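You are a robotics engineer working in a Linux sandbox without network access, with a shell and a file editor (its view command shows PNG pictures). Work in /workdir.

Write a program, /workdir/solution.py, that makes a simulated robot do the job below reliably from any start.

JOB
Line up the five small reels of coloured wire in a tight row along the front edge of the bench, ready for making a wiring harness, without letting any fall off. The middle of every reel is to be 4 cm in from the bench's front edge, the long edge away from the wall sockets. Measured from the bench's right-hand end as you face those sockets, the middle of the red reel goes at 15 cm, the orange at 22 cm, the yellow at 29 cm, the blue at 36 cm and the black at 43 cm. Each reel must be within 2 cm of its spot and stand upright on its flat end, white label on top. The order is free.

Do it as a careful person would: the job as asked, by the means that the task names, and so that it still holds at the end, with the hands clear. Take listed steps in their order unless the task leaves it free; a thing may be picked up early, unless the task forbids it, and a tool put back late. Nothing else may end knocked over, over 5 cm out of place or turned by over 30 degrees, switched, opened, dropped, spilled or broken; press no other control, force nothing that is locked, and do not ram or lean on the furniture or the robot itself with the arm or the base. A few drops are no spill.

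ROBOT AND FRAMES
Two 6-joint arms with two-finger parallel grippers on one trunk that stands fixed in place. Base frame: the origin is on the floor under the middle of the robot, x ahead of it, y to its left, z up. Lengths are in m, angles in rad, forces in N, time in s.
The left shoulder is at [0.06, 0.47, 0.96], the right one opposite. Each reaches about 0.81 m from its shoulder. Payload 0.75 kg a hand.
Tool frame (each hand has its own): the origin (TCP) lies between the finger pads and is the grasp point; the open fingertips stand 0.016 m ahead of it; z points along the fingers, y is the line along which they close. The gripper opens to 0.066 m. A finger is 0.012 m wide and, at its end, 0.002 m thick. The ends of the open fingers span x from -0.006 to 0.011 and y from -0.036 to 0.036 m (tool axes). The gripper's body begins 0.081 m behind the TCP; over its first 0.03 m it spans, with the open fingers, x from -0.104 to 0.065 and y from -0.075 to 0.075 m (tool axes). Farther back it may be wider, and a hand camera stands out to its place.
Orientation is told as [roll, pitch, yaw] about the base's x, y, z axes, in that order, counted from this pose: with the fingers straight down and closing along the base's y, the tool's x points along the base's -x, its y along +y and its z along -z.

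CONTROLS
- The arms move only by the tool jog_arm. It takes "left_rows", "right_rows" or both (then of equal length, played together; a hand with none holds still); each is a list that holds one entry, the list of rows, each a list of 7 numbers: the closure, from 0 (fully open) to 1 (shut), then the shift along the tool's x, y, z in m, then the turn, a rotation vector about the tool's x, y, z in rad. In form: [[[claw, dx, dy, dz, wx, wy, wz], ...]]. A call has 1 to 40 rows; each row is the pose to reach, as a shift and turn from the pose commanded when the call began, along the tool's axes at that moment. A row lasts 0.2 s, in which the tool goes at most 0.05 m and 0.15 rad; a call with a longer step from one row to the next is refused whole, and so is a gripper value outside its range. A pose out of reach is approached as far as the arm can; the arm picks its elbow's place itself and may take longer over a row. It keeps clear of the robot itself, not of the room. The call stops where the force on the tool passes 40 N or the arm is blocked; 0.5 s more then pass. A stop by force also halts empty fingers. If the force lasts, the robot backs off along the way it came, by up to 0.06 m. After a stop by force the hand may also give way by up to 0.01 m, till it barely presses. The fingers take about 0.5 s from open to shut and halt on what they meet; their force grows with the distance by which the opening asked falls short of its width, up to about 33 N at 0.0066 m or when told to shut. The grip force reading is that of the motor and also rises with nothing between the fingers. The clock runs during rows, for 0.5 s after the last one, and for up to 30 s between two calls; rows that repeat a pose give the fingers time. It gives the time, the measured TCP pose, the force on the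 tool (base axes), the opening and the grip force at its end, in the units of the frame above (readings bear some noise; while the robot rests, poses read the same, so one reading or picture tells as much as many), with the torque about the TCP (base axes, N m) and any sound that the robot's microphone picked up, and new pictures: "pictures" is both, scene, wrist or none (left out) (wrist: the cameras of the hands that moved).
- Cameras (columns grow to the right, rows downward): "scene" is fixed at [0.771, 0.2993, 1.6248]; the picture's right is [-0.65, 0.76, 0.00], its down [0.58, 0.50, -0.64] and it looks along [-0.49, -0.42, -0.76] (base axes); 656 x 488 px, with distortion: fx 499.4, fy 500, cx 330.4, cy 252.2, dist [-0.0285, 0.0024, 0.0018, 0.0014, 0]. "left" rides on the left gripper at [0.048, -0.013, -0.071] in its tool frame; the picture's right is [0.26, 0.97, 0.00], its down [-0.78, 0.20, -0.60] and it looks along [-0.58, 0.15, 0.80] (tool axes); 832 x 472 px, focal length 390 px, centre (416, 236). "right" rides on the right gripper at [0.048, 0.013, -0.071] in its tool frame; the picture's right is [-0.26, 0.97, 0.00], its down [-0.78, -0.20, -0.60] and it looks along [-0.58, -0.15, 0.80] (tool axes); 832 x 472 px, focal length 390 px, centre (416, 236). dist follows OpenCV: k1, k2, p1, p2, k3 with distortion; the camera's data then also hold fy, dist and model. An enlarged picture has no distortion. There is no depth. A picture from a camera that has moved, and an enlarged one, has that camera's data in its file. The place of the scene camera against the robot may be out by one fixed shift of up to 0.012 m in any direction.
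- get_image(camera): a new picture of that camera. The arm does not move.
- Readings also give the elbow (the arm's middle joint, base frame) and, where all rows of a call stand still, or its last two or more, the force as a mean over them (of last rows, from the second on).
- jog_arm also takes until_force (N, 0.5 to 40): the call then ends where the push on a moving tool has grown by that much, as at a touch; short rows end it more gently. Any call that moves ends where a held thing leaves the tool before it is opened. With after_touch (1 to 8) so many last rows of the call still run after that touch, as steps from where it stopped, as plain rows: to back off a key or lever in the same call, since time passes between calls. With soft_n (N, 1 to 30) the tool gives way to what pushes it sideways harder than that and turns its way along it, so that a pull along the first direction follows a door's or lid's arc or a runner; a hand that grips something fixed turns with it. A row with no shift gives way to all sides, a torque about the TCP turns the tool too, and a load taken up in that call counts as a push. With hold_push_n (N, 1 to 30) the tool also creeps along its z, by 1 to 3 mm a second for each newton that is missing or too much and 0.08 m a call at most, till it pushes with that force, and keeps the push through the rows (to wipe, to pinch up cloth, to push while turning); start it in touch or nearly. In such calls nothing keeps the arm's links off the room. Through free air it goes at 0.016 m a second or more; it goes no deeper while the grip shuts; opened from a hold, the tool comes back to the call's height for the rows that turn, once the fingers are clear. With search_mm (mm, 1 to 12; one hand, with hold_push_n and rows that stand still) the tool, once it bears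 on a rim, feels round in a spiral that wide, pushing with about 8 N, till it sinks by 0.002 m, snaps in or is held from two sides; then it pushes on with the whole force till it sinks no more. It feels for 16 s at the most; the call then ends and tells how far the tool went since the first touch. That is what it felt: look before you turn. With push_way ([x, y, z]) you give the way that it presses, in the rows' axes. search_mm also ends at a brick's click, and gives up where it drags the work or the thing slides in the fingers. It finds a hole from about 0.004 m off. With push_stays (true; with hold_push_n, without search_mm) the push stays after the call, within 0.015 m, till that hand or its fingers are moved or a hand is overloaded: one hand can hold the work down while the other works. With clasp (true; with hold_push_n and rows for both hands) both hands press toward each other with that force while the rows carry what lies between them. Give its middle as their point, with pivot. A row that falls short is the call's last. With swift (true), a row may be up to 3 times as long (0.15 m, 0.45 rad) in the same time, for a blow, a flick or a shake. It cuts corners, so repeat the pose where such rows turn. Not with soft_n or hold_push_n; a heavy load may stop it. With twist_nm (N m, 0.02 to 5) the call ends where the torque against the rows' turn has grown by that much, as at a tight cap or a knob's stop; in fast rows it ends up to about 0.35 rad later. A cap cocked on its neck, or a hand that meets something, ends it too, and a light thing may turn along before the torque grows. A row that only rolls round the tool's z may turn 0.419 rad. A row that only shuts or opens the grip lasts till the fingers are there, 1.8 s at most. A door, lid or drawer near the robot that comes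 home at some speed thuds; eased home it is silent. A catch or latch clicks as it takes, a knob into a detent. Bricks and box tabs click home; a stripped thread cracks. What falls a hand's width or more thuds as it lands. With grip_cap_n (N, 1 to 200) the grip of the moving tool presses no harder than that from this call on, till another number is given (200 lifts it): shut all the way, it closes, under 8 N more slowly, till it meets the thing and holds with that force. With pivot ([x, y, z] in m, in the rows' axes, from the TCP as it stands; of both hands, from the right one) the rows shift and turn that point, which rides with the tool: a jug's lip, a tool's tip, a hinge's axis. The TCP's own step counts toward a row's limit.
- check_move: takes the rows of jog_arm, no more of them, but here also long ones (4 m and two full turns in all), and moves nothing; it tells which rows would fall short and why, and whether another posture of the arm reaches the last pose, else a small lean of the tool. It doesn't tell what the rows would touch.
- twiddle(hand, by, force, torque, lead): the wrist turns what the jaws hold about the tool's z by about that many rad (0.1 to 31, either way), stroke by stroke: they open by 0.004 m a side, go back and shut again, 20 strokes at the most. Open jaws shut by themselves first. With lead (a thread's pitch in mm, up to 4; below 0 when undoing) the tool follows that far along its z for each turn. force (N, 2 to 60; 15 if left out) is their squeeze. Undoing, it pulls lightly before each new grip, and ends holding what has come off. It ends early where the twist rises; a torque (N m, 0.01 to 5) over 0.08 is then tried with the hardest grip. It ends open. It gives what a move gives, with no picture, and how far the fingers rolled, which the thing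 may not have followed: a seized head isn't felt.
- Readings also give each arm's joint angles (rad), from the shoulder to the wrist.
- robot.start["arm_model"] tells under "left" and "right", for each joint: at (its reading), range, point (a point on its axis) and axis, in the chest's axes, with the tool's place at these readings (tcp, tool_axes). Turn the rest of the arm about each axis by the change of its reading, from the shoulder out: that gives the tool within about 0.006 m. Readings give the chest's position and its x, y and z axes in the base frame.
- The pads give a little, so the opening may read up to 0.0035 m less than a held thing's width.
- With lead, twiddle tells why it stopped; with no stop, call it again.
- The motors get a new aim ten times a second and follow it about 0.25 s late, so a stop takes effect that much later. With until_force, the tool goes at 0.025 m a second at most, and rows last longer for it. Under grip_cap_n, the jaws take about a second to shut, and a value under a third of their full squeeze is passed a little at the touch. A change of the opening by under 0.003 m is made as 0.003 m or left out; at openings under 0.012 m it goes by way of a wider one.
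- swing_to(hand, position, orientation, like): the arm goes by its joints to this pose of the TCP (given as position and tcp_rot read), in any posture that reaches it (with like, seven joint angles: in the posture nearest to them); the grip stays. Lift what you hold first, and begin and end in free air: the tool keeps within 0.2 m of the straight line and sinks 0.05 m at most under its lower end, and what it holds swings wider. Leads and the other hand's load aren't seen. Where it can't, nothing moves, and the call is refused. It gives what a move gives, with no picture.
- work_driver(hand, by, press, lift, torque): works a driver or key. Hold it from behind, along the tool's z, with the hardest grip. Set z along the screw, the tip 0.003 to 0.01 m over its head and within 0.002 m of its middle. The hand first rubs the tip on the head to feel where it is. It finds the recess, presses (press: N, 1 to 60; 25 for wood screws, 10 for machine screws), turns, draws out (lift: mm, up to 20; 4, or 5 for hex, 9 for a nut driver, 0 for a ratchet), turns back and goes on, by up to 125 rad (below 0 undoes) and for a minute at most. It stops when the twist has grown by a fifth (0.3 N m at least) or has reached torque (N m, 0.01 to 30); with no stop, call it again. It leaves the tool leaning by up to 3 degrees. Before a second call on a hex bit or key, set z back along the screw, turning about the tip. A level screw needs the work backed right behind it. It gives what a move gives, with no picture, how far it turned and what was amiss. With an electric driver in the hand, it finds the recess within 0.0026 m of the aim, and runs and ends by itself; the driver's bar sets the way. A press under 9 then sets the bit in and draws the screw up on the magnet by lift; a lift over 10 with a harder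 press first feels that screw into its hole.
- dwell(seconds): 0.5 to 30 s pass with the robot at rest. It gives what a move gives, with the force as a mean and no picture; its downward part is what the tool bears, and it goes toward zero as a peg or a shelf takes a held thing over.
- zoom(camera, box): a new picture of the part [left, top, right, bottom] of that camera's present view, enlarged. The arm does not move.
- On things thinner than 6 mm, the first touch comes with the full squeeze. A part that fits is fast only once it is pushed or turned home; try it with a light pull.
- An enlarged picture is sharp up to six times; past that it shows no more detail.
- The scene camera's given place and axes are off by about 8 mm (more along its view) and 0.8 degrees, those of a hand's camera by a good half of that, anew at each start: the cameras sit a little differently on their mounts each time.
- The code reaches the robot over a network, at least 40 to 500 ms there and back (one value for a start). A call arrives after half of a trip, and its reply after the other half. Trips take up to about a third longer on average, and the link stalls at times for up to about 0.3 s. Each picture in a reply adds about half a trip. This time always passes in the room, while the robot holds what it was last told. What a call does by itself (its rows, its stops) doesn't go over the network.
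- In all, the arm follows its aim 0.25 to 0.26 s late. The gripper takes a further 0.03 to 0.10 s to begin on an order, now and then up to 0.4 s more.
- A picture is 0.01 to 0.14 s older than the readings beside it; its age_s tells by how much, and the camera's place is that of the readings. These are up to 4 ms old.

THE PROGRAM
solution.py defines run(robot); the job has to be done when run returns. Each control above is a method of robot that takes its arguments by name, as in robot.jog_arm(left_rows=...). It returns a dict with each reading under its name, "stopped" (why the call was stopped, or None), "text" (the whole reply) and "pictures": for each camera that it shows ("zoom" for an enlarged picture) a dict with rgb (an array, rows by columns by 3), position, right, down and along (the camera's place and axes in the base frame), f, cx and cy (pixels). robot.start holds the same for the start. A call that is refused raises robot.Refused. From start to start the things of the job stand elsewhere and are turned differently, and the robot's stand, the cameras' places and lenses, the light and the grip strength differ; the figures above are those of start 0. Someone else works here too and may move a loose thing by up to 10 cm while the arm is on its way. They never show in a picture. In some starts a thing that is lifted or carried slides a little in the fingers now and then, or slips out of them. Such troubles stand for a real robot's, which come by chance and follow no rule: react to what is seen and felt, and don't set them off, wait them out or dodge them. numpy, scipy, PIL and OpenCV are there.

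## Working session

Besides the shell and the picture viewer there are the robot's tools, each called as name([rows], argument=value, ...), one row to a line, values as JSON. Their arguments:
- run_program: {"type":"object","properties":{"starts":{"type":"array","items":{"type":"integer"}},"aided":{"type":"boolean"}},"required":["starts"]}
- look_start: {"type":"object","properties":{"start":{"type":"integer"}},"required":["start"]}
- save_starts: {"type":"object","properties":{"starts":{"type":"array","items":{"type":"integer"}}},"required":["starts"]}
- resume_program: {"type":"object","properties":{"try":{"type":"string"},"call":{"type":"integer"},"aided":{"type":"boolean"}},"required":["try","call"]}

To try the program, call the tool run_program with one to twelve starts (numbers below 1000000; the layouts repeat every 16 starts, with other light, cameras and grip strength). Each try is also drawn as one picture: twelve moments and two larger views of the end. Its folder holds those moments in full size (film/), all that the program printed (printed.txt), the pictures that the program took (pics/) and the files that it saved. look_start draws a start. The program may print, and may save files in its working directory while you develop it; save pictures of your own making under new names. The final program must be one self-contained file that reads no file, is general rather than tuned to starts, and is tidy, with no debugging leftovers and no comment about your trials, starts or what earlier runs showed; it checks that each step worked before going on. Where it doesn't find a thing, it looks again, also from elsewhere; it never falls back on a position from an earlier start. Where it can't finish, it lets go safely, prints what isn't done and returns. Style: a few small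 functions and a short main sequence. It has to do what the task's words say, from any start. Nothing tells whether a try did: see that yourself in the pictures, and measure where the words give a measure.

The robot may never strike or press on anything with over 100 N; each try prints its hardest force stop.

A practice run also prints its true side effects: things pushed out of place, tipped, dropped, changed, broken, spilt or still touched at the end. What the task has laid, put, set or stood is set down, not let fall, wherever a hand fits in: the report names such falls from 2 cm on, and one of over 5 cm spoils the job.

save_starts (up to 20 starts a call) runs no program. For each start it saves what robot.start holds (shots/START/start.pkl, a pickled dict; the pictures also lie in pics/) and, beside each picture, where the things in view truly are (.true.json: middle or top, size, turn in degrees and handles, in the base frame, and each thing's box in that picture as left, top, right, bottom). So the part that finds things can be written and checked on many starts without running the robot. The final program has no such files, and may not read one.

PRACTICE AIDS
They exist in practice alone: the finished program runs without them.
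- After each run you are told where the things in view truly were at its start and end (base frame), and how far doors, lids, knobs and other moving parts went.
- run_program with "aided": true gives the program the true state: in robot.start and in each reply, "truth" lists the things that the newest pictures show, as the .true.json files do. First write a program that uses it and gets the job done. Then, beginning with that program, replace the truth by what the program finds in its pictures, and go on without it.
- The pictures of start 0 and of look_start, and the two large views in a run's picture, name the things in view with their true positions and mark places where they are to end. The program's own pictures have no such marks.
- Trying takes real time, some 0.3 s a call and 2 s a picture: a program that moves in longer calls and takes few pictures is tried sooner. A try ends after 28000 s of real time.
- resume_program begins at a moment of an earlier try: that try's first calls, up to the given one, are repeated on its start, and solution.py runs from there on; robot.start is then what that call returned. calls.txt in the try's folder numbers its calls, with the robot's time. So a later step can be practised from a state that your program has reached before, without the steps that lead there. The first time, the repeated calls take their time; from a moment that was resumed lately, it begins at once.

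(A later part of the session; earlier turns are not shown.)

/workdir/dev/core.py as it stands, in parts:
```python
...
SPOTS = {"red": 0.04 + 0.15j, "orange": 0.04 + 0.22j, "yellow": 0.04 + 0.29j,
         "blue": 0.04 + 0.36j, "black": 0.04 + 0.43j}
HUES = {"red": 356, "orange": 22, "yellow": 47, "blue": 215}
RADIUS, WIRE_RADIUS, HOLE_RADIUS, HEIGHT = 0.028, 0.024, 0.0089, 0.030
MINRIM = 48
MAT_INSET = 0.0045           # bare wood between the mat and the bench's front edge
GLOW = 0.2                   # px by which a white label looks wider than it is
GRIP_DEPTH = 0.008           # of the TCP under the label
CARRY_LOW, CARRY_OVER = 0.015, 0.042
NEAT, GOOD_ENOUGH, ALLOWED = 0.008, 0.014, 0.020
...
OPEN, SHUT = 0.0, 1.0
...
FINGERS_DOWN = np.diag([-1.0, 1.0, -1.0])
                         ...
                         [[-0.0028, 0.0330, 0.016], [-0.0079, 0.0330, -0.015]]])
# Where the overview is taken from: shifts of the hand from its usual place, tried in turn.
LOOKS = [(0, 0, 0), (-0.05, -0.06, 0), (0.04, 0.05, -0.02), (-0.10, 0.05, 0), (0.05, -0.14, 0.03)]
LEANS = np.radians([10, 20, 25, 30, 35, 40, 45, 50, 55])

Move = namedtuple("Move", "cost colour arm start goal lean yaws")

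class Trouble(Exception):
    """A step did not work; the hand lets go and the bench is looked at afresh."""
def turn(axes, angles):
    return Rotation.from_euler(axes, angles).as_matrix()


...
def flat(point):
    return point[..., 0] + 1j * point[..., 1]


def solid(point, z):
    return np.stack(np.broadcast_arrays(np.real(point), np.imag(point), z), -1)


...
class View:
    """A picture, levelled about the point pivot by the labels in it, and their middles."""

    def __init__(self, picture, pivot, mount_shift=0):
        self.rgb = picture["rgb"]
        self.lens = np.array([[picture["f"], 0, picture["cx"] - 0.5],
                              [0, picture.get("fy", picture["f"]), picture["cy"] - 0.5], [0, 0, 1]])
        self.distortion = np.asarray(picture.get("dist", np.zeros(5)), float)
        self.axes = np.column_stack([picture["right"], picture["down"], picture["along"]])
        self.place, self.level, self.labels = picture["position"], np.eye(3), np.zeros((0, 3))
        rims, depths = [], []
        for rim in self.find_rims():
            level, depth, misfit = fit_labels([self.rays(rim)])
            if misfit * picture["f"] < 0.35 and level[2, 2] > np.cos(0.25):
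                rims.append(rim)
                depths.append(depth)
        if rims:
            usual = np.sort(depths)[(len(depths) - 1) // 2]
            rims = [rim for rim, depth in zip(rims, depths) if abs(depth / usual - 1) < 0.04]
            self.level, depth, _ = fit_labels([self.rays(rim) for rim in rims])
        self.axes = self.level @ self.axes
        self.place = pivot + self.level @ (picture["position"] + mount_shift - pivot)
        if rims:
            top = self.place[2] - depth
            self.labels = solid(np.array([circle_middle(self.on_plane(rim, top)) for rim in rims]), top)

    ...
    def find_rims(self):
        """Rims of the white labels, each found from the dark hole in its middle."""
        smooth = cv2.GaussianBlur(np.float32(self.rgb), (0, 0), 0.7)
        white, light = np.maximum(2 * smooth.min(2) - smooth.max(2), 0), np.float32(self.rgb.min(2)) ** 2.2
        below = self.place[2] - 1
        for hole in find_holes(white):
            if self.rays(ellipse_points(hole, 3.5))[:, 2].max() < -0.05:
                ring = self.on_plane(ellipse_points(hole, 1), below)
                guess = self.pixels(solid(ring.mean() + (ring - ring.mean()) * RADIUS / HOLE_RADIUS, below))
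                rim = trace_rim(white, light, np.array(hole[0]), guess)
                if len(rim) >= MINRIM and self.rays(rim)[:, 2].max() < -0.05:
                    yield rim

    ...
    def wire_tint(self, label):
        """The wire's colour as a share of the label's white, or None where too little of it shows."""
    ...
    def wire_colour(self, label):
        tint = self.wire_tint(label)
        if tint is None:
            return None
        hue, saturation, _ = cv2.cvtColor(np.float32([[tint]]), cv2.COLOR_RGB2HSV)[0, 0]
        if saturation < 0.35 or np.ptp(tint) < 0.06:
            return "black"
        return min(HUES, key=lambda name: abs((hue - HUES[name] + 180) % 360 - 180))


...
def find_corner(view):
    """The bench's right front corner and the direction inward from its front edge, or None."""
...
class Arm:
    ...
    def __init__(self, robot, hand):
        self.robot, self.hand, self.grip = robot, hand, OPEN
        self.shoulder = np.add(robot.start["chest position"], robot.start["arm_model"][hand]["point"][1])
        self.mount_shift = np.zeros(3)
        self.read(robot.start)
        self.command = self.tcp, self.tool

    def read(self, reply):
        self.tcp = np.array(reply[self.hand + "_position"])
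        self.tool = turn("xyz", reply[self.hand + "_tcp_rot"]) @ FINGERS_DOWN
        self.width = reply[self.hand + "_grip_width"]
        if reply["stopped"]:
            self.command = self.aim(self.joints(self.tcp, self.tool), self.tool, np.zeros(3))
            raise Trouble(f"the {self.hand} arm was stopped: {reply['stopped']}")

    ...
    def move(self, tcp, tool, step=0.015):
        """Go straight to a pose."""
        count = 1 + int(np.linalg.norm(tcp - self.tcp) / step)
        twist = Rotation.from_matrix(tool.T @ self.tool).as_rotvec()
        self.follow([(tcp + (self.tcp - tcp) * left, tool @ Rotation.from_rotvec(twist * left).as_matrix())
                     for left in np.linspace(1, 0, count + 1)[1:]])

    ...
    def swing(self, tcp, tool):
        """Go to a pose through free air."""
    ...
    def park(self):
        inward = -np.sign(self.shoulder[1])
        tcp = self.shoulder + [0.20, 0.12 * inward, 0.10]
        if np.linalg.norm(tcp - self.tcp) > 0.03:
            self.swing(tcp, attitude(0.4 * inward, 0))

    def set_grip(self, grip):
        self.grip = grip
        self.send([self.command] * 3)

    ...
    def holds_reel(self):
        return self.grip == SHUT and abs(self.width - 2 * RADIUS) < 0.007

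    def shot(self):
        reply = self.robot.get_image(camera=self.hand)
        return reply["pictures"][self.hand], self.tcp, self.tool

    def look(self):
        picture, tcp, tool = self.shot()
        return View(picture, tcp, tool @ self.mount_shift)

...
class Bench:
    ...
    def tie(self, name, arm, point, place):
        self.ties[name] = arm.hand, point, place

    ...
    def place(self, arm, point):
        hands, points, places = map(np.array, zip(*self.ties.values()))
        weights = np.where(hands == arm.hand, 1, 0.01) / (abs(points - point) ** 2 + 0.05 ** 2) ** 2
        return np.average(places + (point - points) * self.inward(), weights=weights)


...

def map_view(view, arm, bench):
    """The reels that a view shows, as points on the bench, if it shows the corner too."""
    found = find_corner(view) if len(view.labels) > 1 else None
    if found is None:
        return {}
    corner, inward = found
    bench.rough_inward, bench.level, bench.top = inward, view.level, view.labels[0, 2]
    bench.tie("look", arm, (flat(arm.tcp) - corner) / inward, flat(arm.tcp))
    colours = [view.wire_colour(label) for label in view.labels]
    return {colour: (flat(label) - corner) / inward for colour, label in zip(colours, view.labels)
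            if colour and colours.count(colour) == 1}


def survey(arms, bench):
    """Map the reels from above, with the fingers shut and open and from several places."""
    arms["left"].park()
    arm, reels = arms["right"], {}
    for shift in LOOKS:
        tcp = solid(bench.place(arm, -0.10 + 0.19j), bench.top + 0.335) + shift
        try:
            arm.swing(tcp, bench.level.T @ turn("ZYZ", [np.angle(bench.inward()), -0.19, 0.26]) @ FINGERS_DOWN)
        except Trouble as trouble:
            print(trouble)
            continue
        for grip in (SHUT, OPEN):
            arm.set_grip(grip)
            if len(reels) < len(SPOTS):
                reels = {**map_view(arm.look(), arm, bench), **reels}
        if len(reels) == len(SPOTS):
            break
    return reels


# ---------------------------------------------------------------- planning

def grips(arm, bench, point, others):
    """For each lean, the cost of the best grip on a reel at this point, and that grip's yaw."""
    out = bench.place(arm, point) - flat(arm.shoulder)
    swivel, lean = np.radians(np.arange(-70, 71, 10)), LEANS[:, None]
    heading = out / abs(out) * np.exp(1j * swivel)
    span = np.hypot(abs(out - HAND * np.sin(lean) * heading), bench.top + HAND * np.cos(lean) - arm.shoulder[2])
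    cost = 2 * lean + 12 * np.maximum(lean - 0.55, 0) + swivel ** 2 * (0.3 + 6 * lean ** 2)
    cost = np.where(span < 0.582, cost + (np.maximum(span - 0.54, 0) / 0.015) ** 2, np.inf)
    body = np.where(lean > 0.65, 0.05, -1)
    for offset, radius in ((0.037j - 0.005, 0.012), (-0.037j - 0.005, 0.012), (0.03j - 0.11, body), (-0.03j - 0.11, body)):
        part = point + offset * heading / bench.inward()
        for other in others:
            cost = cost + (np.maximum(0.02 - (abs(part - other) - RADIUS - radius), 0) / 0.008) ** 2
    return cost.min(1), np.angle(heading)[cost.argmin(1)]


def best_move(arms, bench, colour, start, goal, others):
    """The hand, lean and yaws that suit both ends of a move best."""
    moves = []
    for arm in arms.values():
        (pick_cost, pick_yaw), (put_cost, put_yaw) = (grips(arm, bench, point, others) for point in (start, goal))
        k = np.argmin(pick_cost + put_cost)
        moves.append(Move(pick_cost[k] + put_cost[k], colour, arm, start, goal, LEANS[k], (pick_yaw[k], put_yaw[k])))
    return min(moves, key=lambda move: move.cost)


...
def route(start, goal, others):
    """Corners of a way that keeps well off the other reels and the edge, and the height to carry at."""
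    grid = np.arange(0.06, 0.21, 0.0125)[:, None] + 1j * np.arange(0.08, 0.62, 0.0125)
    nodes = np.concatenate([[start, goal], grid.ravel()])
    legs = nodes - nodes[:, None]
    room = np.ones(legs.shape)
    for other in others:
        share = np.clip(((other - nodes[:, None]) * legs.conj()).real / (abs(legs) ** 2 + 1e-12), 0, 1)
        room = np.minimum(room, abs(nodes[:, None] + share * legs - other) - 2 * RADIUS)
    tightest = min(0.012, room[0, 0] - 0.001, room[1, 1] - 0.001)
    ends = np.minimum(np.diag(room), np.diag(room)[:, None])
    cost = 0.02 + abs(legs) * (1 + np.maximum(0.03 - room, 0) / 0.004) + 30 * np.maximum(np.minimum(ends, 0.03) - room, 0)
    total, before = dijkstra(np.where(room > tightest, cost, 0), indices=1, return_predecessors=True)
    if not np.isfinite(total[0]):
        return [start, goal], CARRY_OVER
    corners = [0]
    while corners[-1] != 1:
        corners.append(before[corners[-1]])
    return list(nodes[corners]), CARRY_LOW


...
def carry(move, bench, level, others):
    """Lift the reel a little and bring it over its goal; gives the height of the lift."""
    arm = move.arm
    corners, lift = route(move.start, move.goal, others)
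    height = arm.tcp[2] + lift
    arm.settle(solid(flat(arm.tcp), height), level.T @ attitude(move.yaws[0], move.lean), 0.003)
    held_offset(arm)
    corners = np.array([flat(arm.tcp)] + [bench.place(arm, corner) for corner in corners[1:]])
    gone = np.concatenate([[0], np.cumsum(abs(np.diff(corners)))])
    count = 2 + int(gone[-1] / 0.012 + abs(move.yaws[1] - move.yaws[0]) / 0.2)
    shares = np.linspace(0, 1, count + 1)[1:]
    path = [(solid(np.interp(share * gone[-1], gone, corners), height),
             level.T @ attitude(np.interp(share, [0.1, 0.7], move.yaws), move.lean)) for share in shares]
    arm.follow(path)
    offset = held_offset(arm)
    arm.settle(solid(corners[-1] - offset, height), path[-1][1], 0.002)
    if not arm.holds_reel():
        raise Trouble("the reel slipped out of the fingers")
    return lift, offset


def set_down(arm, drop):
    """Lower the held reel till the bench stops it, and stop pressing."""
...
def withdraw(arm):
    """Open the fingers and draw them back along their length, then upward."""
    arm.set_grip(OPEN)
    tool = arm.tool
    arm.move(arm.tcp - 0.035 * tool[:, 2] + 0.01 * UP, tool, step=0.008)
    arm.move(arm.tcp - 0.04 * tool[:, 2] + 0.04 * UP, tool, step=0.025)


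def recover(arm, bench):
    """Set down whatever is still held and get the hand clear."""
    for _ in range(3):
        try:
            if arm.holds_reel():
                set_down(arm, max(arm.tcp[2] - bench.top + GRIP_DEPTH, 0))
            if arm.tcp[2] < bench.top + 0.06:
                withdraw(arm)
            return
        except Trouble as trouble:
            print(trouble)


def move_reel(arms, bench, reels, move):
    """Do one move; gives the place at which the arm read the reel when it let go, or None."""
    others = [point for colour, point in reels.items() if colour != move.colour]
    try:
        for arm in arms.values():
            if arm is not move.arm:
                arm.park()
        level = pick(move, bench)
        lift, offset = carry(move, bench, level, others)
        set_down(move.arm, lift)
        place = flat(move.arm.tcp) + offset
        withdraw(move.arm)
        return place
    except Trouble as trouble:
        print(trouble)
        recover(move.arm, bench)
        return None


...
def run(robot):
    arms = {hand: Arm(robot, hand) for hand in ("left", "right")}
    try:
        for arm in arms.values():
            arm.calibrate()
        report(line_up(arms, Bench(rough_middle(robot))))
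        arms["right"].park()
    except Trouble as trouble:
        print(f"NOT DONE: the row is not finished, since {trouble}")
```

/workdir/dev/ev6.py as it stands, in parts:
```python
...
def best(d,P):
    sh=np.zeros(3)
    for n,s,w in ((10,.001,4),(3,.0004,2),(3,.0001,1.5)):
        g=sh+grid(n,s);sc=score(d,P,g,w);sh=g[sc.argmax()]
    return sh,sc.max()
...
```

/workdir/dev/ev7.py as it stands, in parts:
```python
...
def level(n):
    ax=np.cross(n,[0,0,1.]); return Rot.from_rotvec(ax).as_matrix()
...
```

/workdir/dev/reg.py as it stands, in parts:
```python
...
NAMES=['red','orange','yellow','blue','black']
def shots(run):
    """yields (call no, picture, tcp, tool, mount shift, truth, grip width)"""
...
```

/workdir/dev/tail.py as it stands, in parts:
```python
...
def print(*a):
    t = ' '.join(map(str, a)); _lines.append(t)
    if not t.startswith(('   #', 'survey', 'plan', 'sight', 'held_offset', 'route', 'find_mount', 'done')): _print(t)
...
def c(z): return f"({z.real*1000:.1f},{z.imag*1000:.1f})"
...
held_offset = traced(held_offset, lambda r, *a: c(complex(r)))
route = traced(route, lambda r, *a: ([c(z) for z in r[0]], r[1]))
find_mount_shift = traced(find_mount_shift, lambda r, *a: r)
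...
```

View /tmp/t.png

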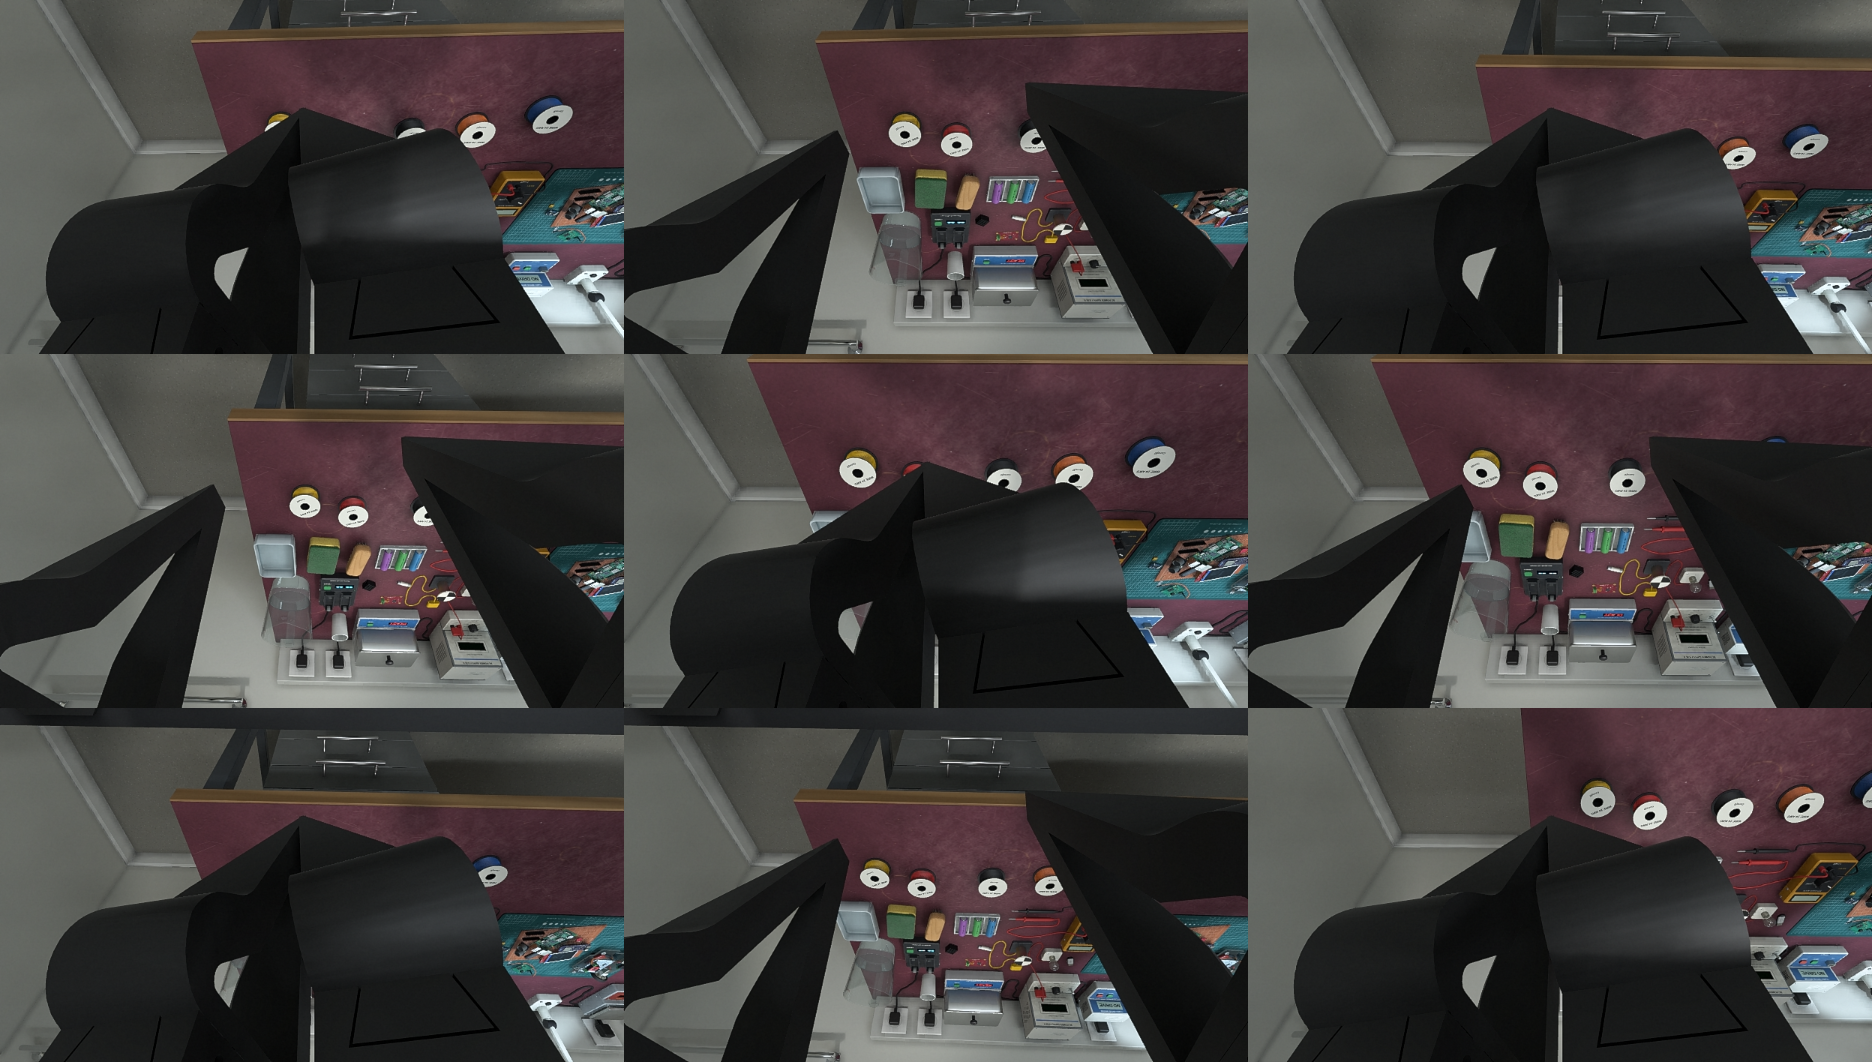

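```bash
cd /workdir/dev; cat > reg3.py <<'E'
from reg import *
from collections import defaultdict
H=defaultdict(list);F=[]
for run in sys.argv[1:]:
    t0,log=pickle.load(open(run+'/log.pkl','rb'))
    F.append(max(np.linalg.norm(r[h+'_force']) for n,k,r in log if 'left_force' in r for h in ('left','right')))
    for f,p,tcp,tool,sh,T,w in shots(run):
        if len(T)!=5 or .01<w<.06: continue
        v=View(p,tcp,tool@sh)
        for l in v.labels:
            d=[abs(flat(t-l)) for t in T];k=np.argmin(d)
            if d[k]>.035: print('stray',f,l);continue
            t=v.wire_tint(l)
            if t is not None:
                h,s,val=cv2.cvtColor(np.float32([[t]]), cv2.COLOR_RGB2HSV)[0, 0]
                H[NAMES[k]].append(((h+60)%360-60,s,val,np.ptp(t)))
for k,v in H.items(): v=np.array(v);print(k,len(v),v.min(0).round(2),v.max(0).round(2))
print(np.round(F))
E
python reg3.py ../runs/009_start* | tail -30
```

```text
blue 138 [217.41   0.54   0.36   0.24] [222.97   0.75   0.86   0.58]
yellow 141 [39.87  0.63  0.47  0.3 ] [45.79  0.84  1.23  0.98]
black 121 [-3.927e+01  1.000e-02  9.000e-02  0.000e+00] [2.8809e+02 1.7000e-01 2.7000e-01 4.0000e-02]
orange 170 [13.93  0.44  0.29  0.13] [21.89  0.77  0.97  0.66]
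red 139 [-4.45  0.53  0.35  0.2 ] [2.4  0.72 0.94 0.66]
[29. 33. 33. 28. 28. 30. 29. 29.]
```

```bash
cd /workdir/dev; python - <<'E'
s=open('core.py').read()
def rep(a,b):
    global s
    assert s.count(a)==1,(s.count(a),a)
    s=s.replace(a,b)
rep('HUES = {"red": 356, "orange": 22, "yellow": 47, "blue": 215}','HUES = {"red": 358, "orange": 18, "yellow": 44, "blue": 220}')
rep("\nMINRIM = 48","")
rep("len(rim) >= MINRIM","len(rim) >= 48")
rep("saturation < 0.35 or","saturation < 0.3 or")
rep('''    """A picture, levelled about the point pivot by the labels in it, and their middles."""

    def __init__(self, picture, pivot, mount_shift=0):''','''    """A picture, levelled about the point pivot by the labels in it, and their middles. Only labels
    of one height count: the usual one or, for a lifted reel, the highest."""

    def __init__(self, picture, pivot, mount_shift=0, lifted=False):''')
rep("usual = np.sort(depths)[(len(depths) - 1) // 2]","usual = np.sort(depths)[0 if lifted else (len(depths) - 1) // 2]")
rep('''    def look(self):
        picture, tcp, tool = self.shot()
        return View(picture, tcp, tool @ self.mount_shift)''','''    def look(self):
        picture, tcp, tool = self.shot()
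        return View(picture, tcp, tool @ self.mount_shift, self.holds_reel())''')
rep('''# Where the overview is taken from: shifts of the hand from its usual place, tried in turn.
LOOKS = [(0, 0, 0), (-0.05, -0.06, 0), (0.04, 0.05, -0.02), (-0.10, 0.05, 0), (0.05, -0.14, 0.03)]''',
'''# Where the overview is taken from, tried in turn: the hand's point over the bench and its lean.
LOOKS = [(-0.10 + 0.19j, 0.19), (-0.10 + 0.25j, 0.40), (-0.15 + 0.11j, 0.16), (-0.04 + 0.22j, 0.32),
         (-0.19 + 0.26j, 0.22), (-0.04 + 0.05j, 0.08), (-0.12 + 0.34j, 0.50)]''')
a=s.index('def map_view');b=s.index('# ---------------------------------------------------------------- planning')
s=s[:a]+'''def map_view(view, arm, bench, known):
    """The reels that a view shows, as points on the bench. The view has to show the bench's corner
    too, or two reels whose points are known."""
    colours = [view.wire_colour(label) for label in view.labels]
    places = {colour: flat(label) for colour, label in zip(colours, view.labels) if colour and colours.count(colour) == 1}
    shared = np.array([(known[colour], places[colour]) for colour in places if colour in known])
    found = find_corner(view) if len(view.labels) > 1 else None
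    if found:
        corner, inward = found
        bench.rough_inward, bench.level, bench.top = inward, view.level, view.labels[0, 2]
        bench.tie("look", arm, (flat(arm.tcp) - corner) / inward, flat(arm.tcp))
    elif len(shared) > 1:
        inward = np.exp(1j * np.angle(np.vdot(*(shared - shared.mean(0)).T)))
        corner = np.mean(shared[:, 1] - shared[:, 0] * inward)
    else:
        return {}
    return {colour: (place - corner) / inward for colour, place in places.items()}


def survey(arms, bench):
    """Map the reels from above, with the fingers shut and open and from several places."""
    arms["left"].park()
    arm, reels = arms["right"], {}
    for point, lean in LOOKS:
        tool = bench.level.T @ turn("ZYZ", [np.angle(bench.inward()), -lean, 0.26]) @ FINGERS_DOWN
        try:
            arm.swing(solid(bench.place(arm, point), bench.top + 0.335), tool)
        except Trouble as trouble:
            print(trouble)
            continue
        for grip in (SHUT, OPEN):
            arm.set_grip(grip)
            if len(reels) < len(SPOTS):
                reels.update(map_view(arm.look(), arm, bench, reels))
        if len(reels) == len(SPOTS):
            break
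    return reels


'''+s[b:]
rep('''        k = np.argmin(pick_cost + put_cost)
        moves.append(Move(pick_cost[k] + put_cost[k], colour, arm, start, goal, LEANS[k], (pick_yaw[k], put_yaw[k])))''',
'''        cost = pick_cost + put_cost + [2 * arm.failures[colour, lean] ** 2 for lean in LEANS]
        k = np.argmin(cost)
        moves.append(Move(cost[k], colour, arm, start, goal, LEANS[k], (pick_yaw[k], put_yaw[k])))''')
rep('''    """The hand, lean and yaws that suit both ends of a move best."""''','''    """The hand, lean and yaws that suit both ends of a move best, shunning grips that have failed."""''')
rep('''        self.mount_shift = np.zeros(3)
''','''        self.mount_shift, self.failures = np.zeros(3), Counter()
''')
rep('''        print(trouble)
        recover(move.arm, bench)''','''        print(trouble)
        move.arm.failures[move.colour, move.lean] += 1
        recover(move.arm, bench)''')
rep('''        arms["right"].park()
    except''','''    except''')
a=s.index('def recover');b=s.index('def move_reel')
s=s[:a]+'''def recover(arm, bench):
    """Set down whatever is still held and get the hand clear."""
    for _ in range(4):
        try:
            if arm.holds_reel():
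                set_down(arm, max(arm.tcp[2] - bench.top + GRIP_DEPTH, 0))
            if arm.tcp[2] < bench.top + 0.06:
                withdraw(arm)
            return
        except Trouble as trouble:
            print(trouble)
    if arm.tcp[2] < bench.top + 0.015:
        withdraw(arm)
    raise Trouble(f"the {arm.hand} arm keeps being stopped")


'''+s[b:]
rep('''    corners, lift = route(move.start, move.goal, others)
''','''    corners = route(move.start, move.goal, others)
    lift = CARRY_LOW if corners and len(others) == len(SPOTS) - 1 and move.lean < FLAT_LEAN else CARRY_OVER
    corners = corners or [move.start, move.goal]
''')
rep('''"""Corners of a way that keeps well off the other reels and the edge, and the height to carry at."""''','''"""Corners of a way that keeps well off the other reels and the edge; none if there is no way."""''')
rep("        return [start, goal], CARRY_OVER\n","        return []\n")
rep("    return list(nodes[corners]), CARRY_LOW\n","    return list(nodes[corners])\n")
rep("np.where(lean > 0.65, 0.05, -1)","np.where(lean > FLAT_LEAN, 0.05, -1)")
rep("LEANS = np.radians([10, 20, 25, 30, 35, 40, 45, 50, 55])\n","LEANS = np.radians([10, 20, 25, 30, 35, 40, 45, 50, 55])\nFLAT_LEAN = np.radians(42)   # beyond it the gripper's body comes down to the reels' height\n")
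rep("CARRY_LOW, CARRY_OVER = 0.015, 0.042","CARRY_LOW, CARRY_OVER = 0.015, 0.040")
open('core.py','w').write(s)
t=open('tail.py').read()
t=t.replace("lambda r, *a: ([c(z) for z in r[0]], r[1]))","lambda r, *a: [c(z) for z in r])")
open('tail.py','w').write(t)
E
cat core.py tail.py > ../solution.py; python -c "import core"
cat > summ.py <<'E'
import sys,pickle,re,numpy as np
NAMES=['red','orange','yellow','blue','black']
for run in sys.argv[1:]:
    t0,log=pickle.load(open(run+'/log.pkl','rb')); txt=open(run+'/log.txt').read()
    b=[t for t in t0 if 'bench' in t['name']][0]['centre'];corner=complex(b[0]-.423,b[1]-.9)
    Ts=[(n,[t['centre'] for t in r['truth'] if 'reel' in t['name']]) for n,(nm,kw,r) in enumerate(log,1) if 'truth' in r and nm=='get_image']
    Ts=[(n,np.array(T)) for n,T in Ts if len(T)==5]
    e=(Ts[-1][1][:,0]+1j*Ts[-1][1][:,1]-corner-(.04+1j*np.arange(.15,.44,.07)))*1000
    F=max(np.linalg.norm(r[h+'_force']) for n,k,r in log if 'left_force' in r for h in ('left','right'))
    grips=[n for n,(nm,kw,r) in enumerate(log,1) if any(.02<r.get(h+'_grip_width',0)<.06 for h in('left','right'))]
    jumps=[]
    for (n0,A),(n1,B) in zip(Ts,Ts[1:]):
        if not any(n0-1<=g<=n1 for g in grips):
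            for k in range(5):
                if np.linalg.norm(A[k]-B[k])>.0025: jumps.append(f"#{n1} {NAMES[k]} {np.round((complex(*A[k][:2])-corner)*1000)}->{np.round((complex(*B[k][:2])-corner)*1000)}")
    print(run.split('/')[-1],'err',np.abs(e).round(0),'F',round(F),'moves',txt.count('plan cost'),'calls',len(log),jumps)
E
python summ.py ../runs/009*
```

```text
009_start1 err [3. 8. 3. 3. 5.] F 29 moves 7 calls 163 ['#38 blue (130+570j)->(175+526j)']
009_start2 err [2. 4. 3. 4. 3.] F 33 moves 5 calls 133 []
009_start3 err [1. 1. 1. 5. 3.] F 33 moves 5 calls 163 []
009_start4 err [5. 6. 1. 0. 2.] F 28 moves 7 calls 228 ['#35 red (177+209j)->(212+259j)']
009_start5 err [  3. 172.   5.   4.   2.] F 28 moves 24 calls 393 []
009_start6 err [1. 6. 2. 6. 3.] F 30 moves 5 calls 180 []
009_start7 err [3. 3. 3. 2. 3.] F 29 moves 7 calls 189 []
009_start8 err [0. 1. 3. 6. 2.] F 29 moves 7 calls 187 []
```

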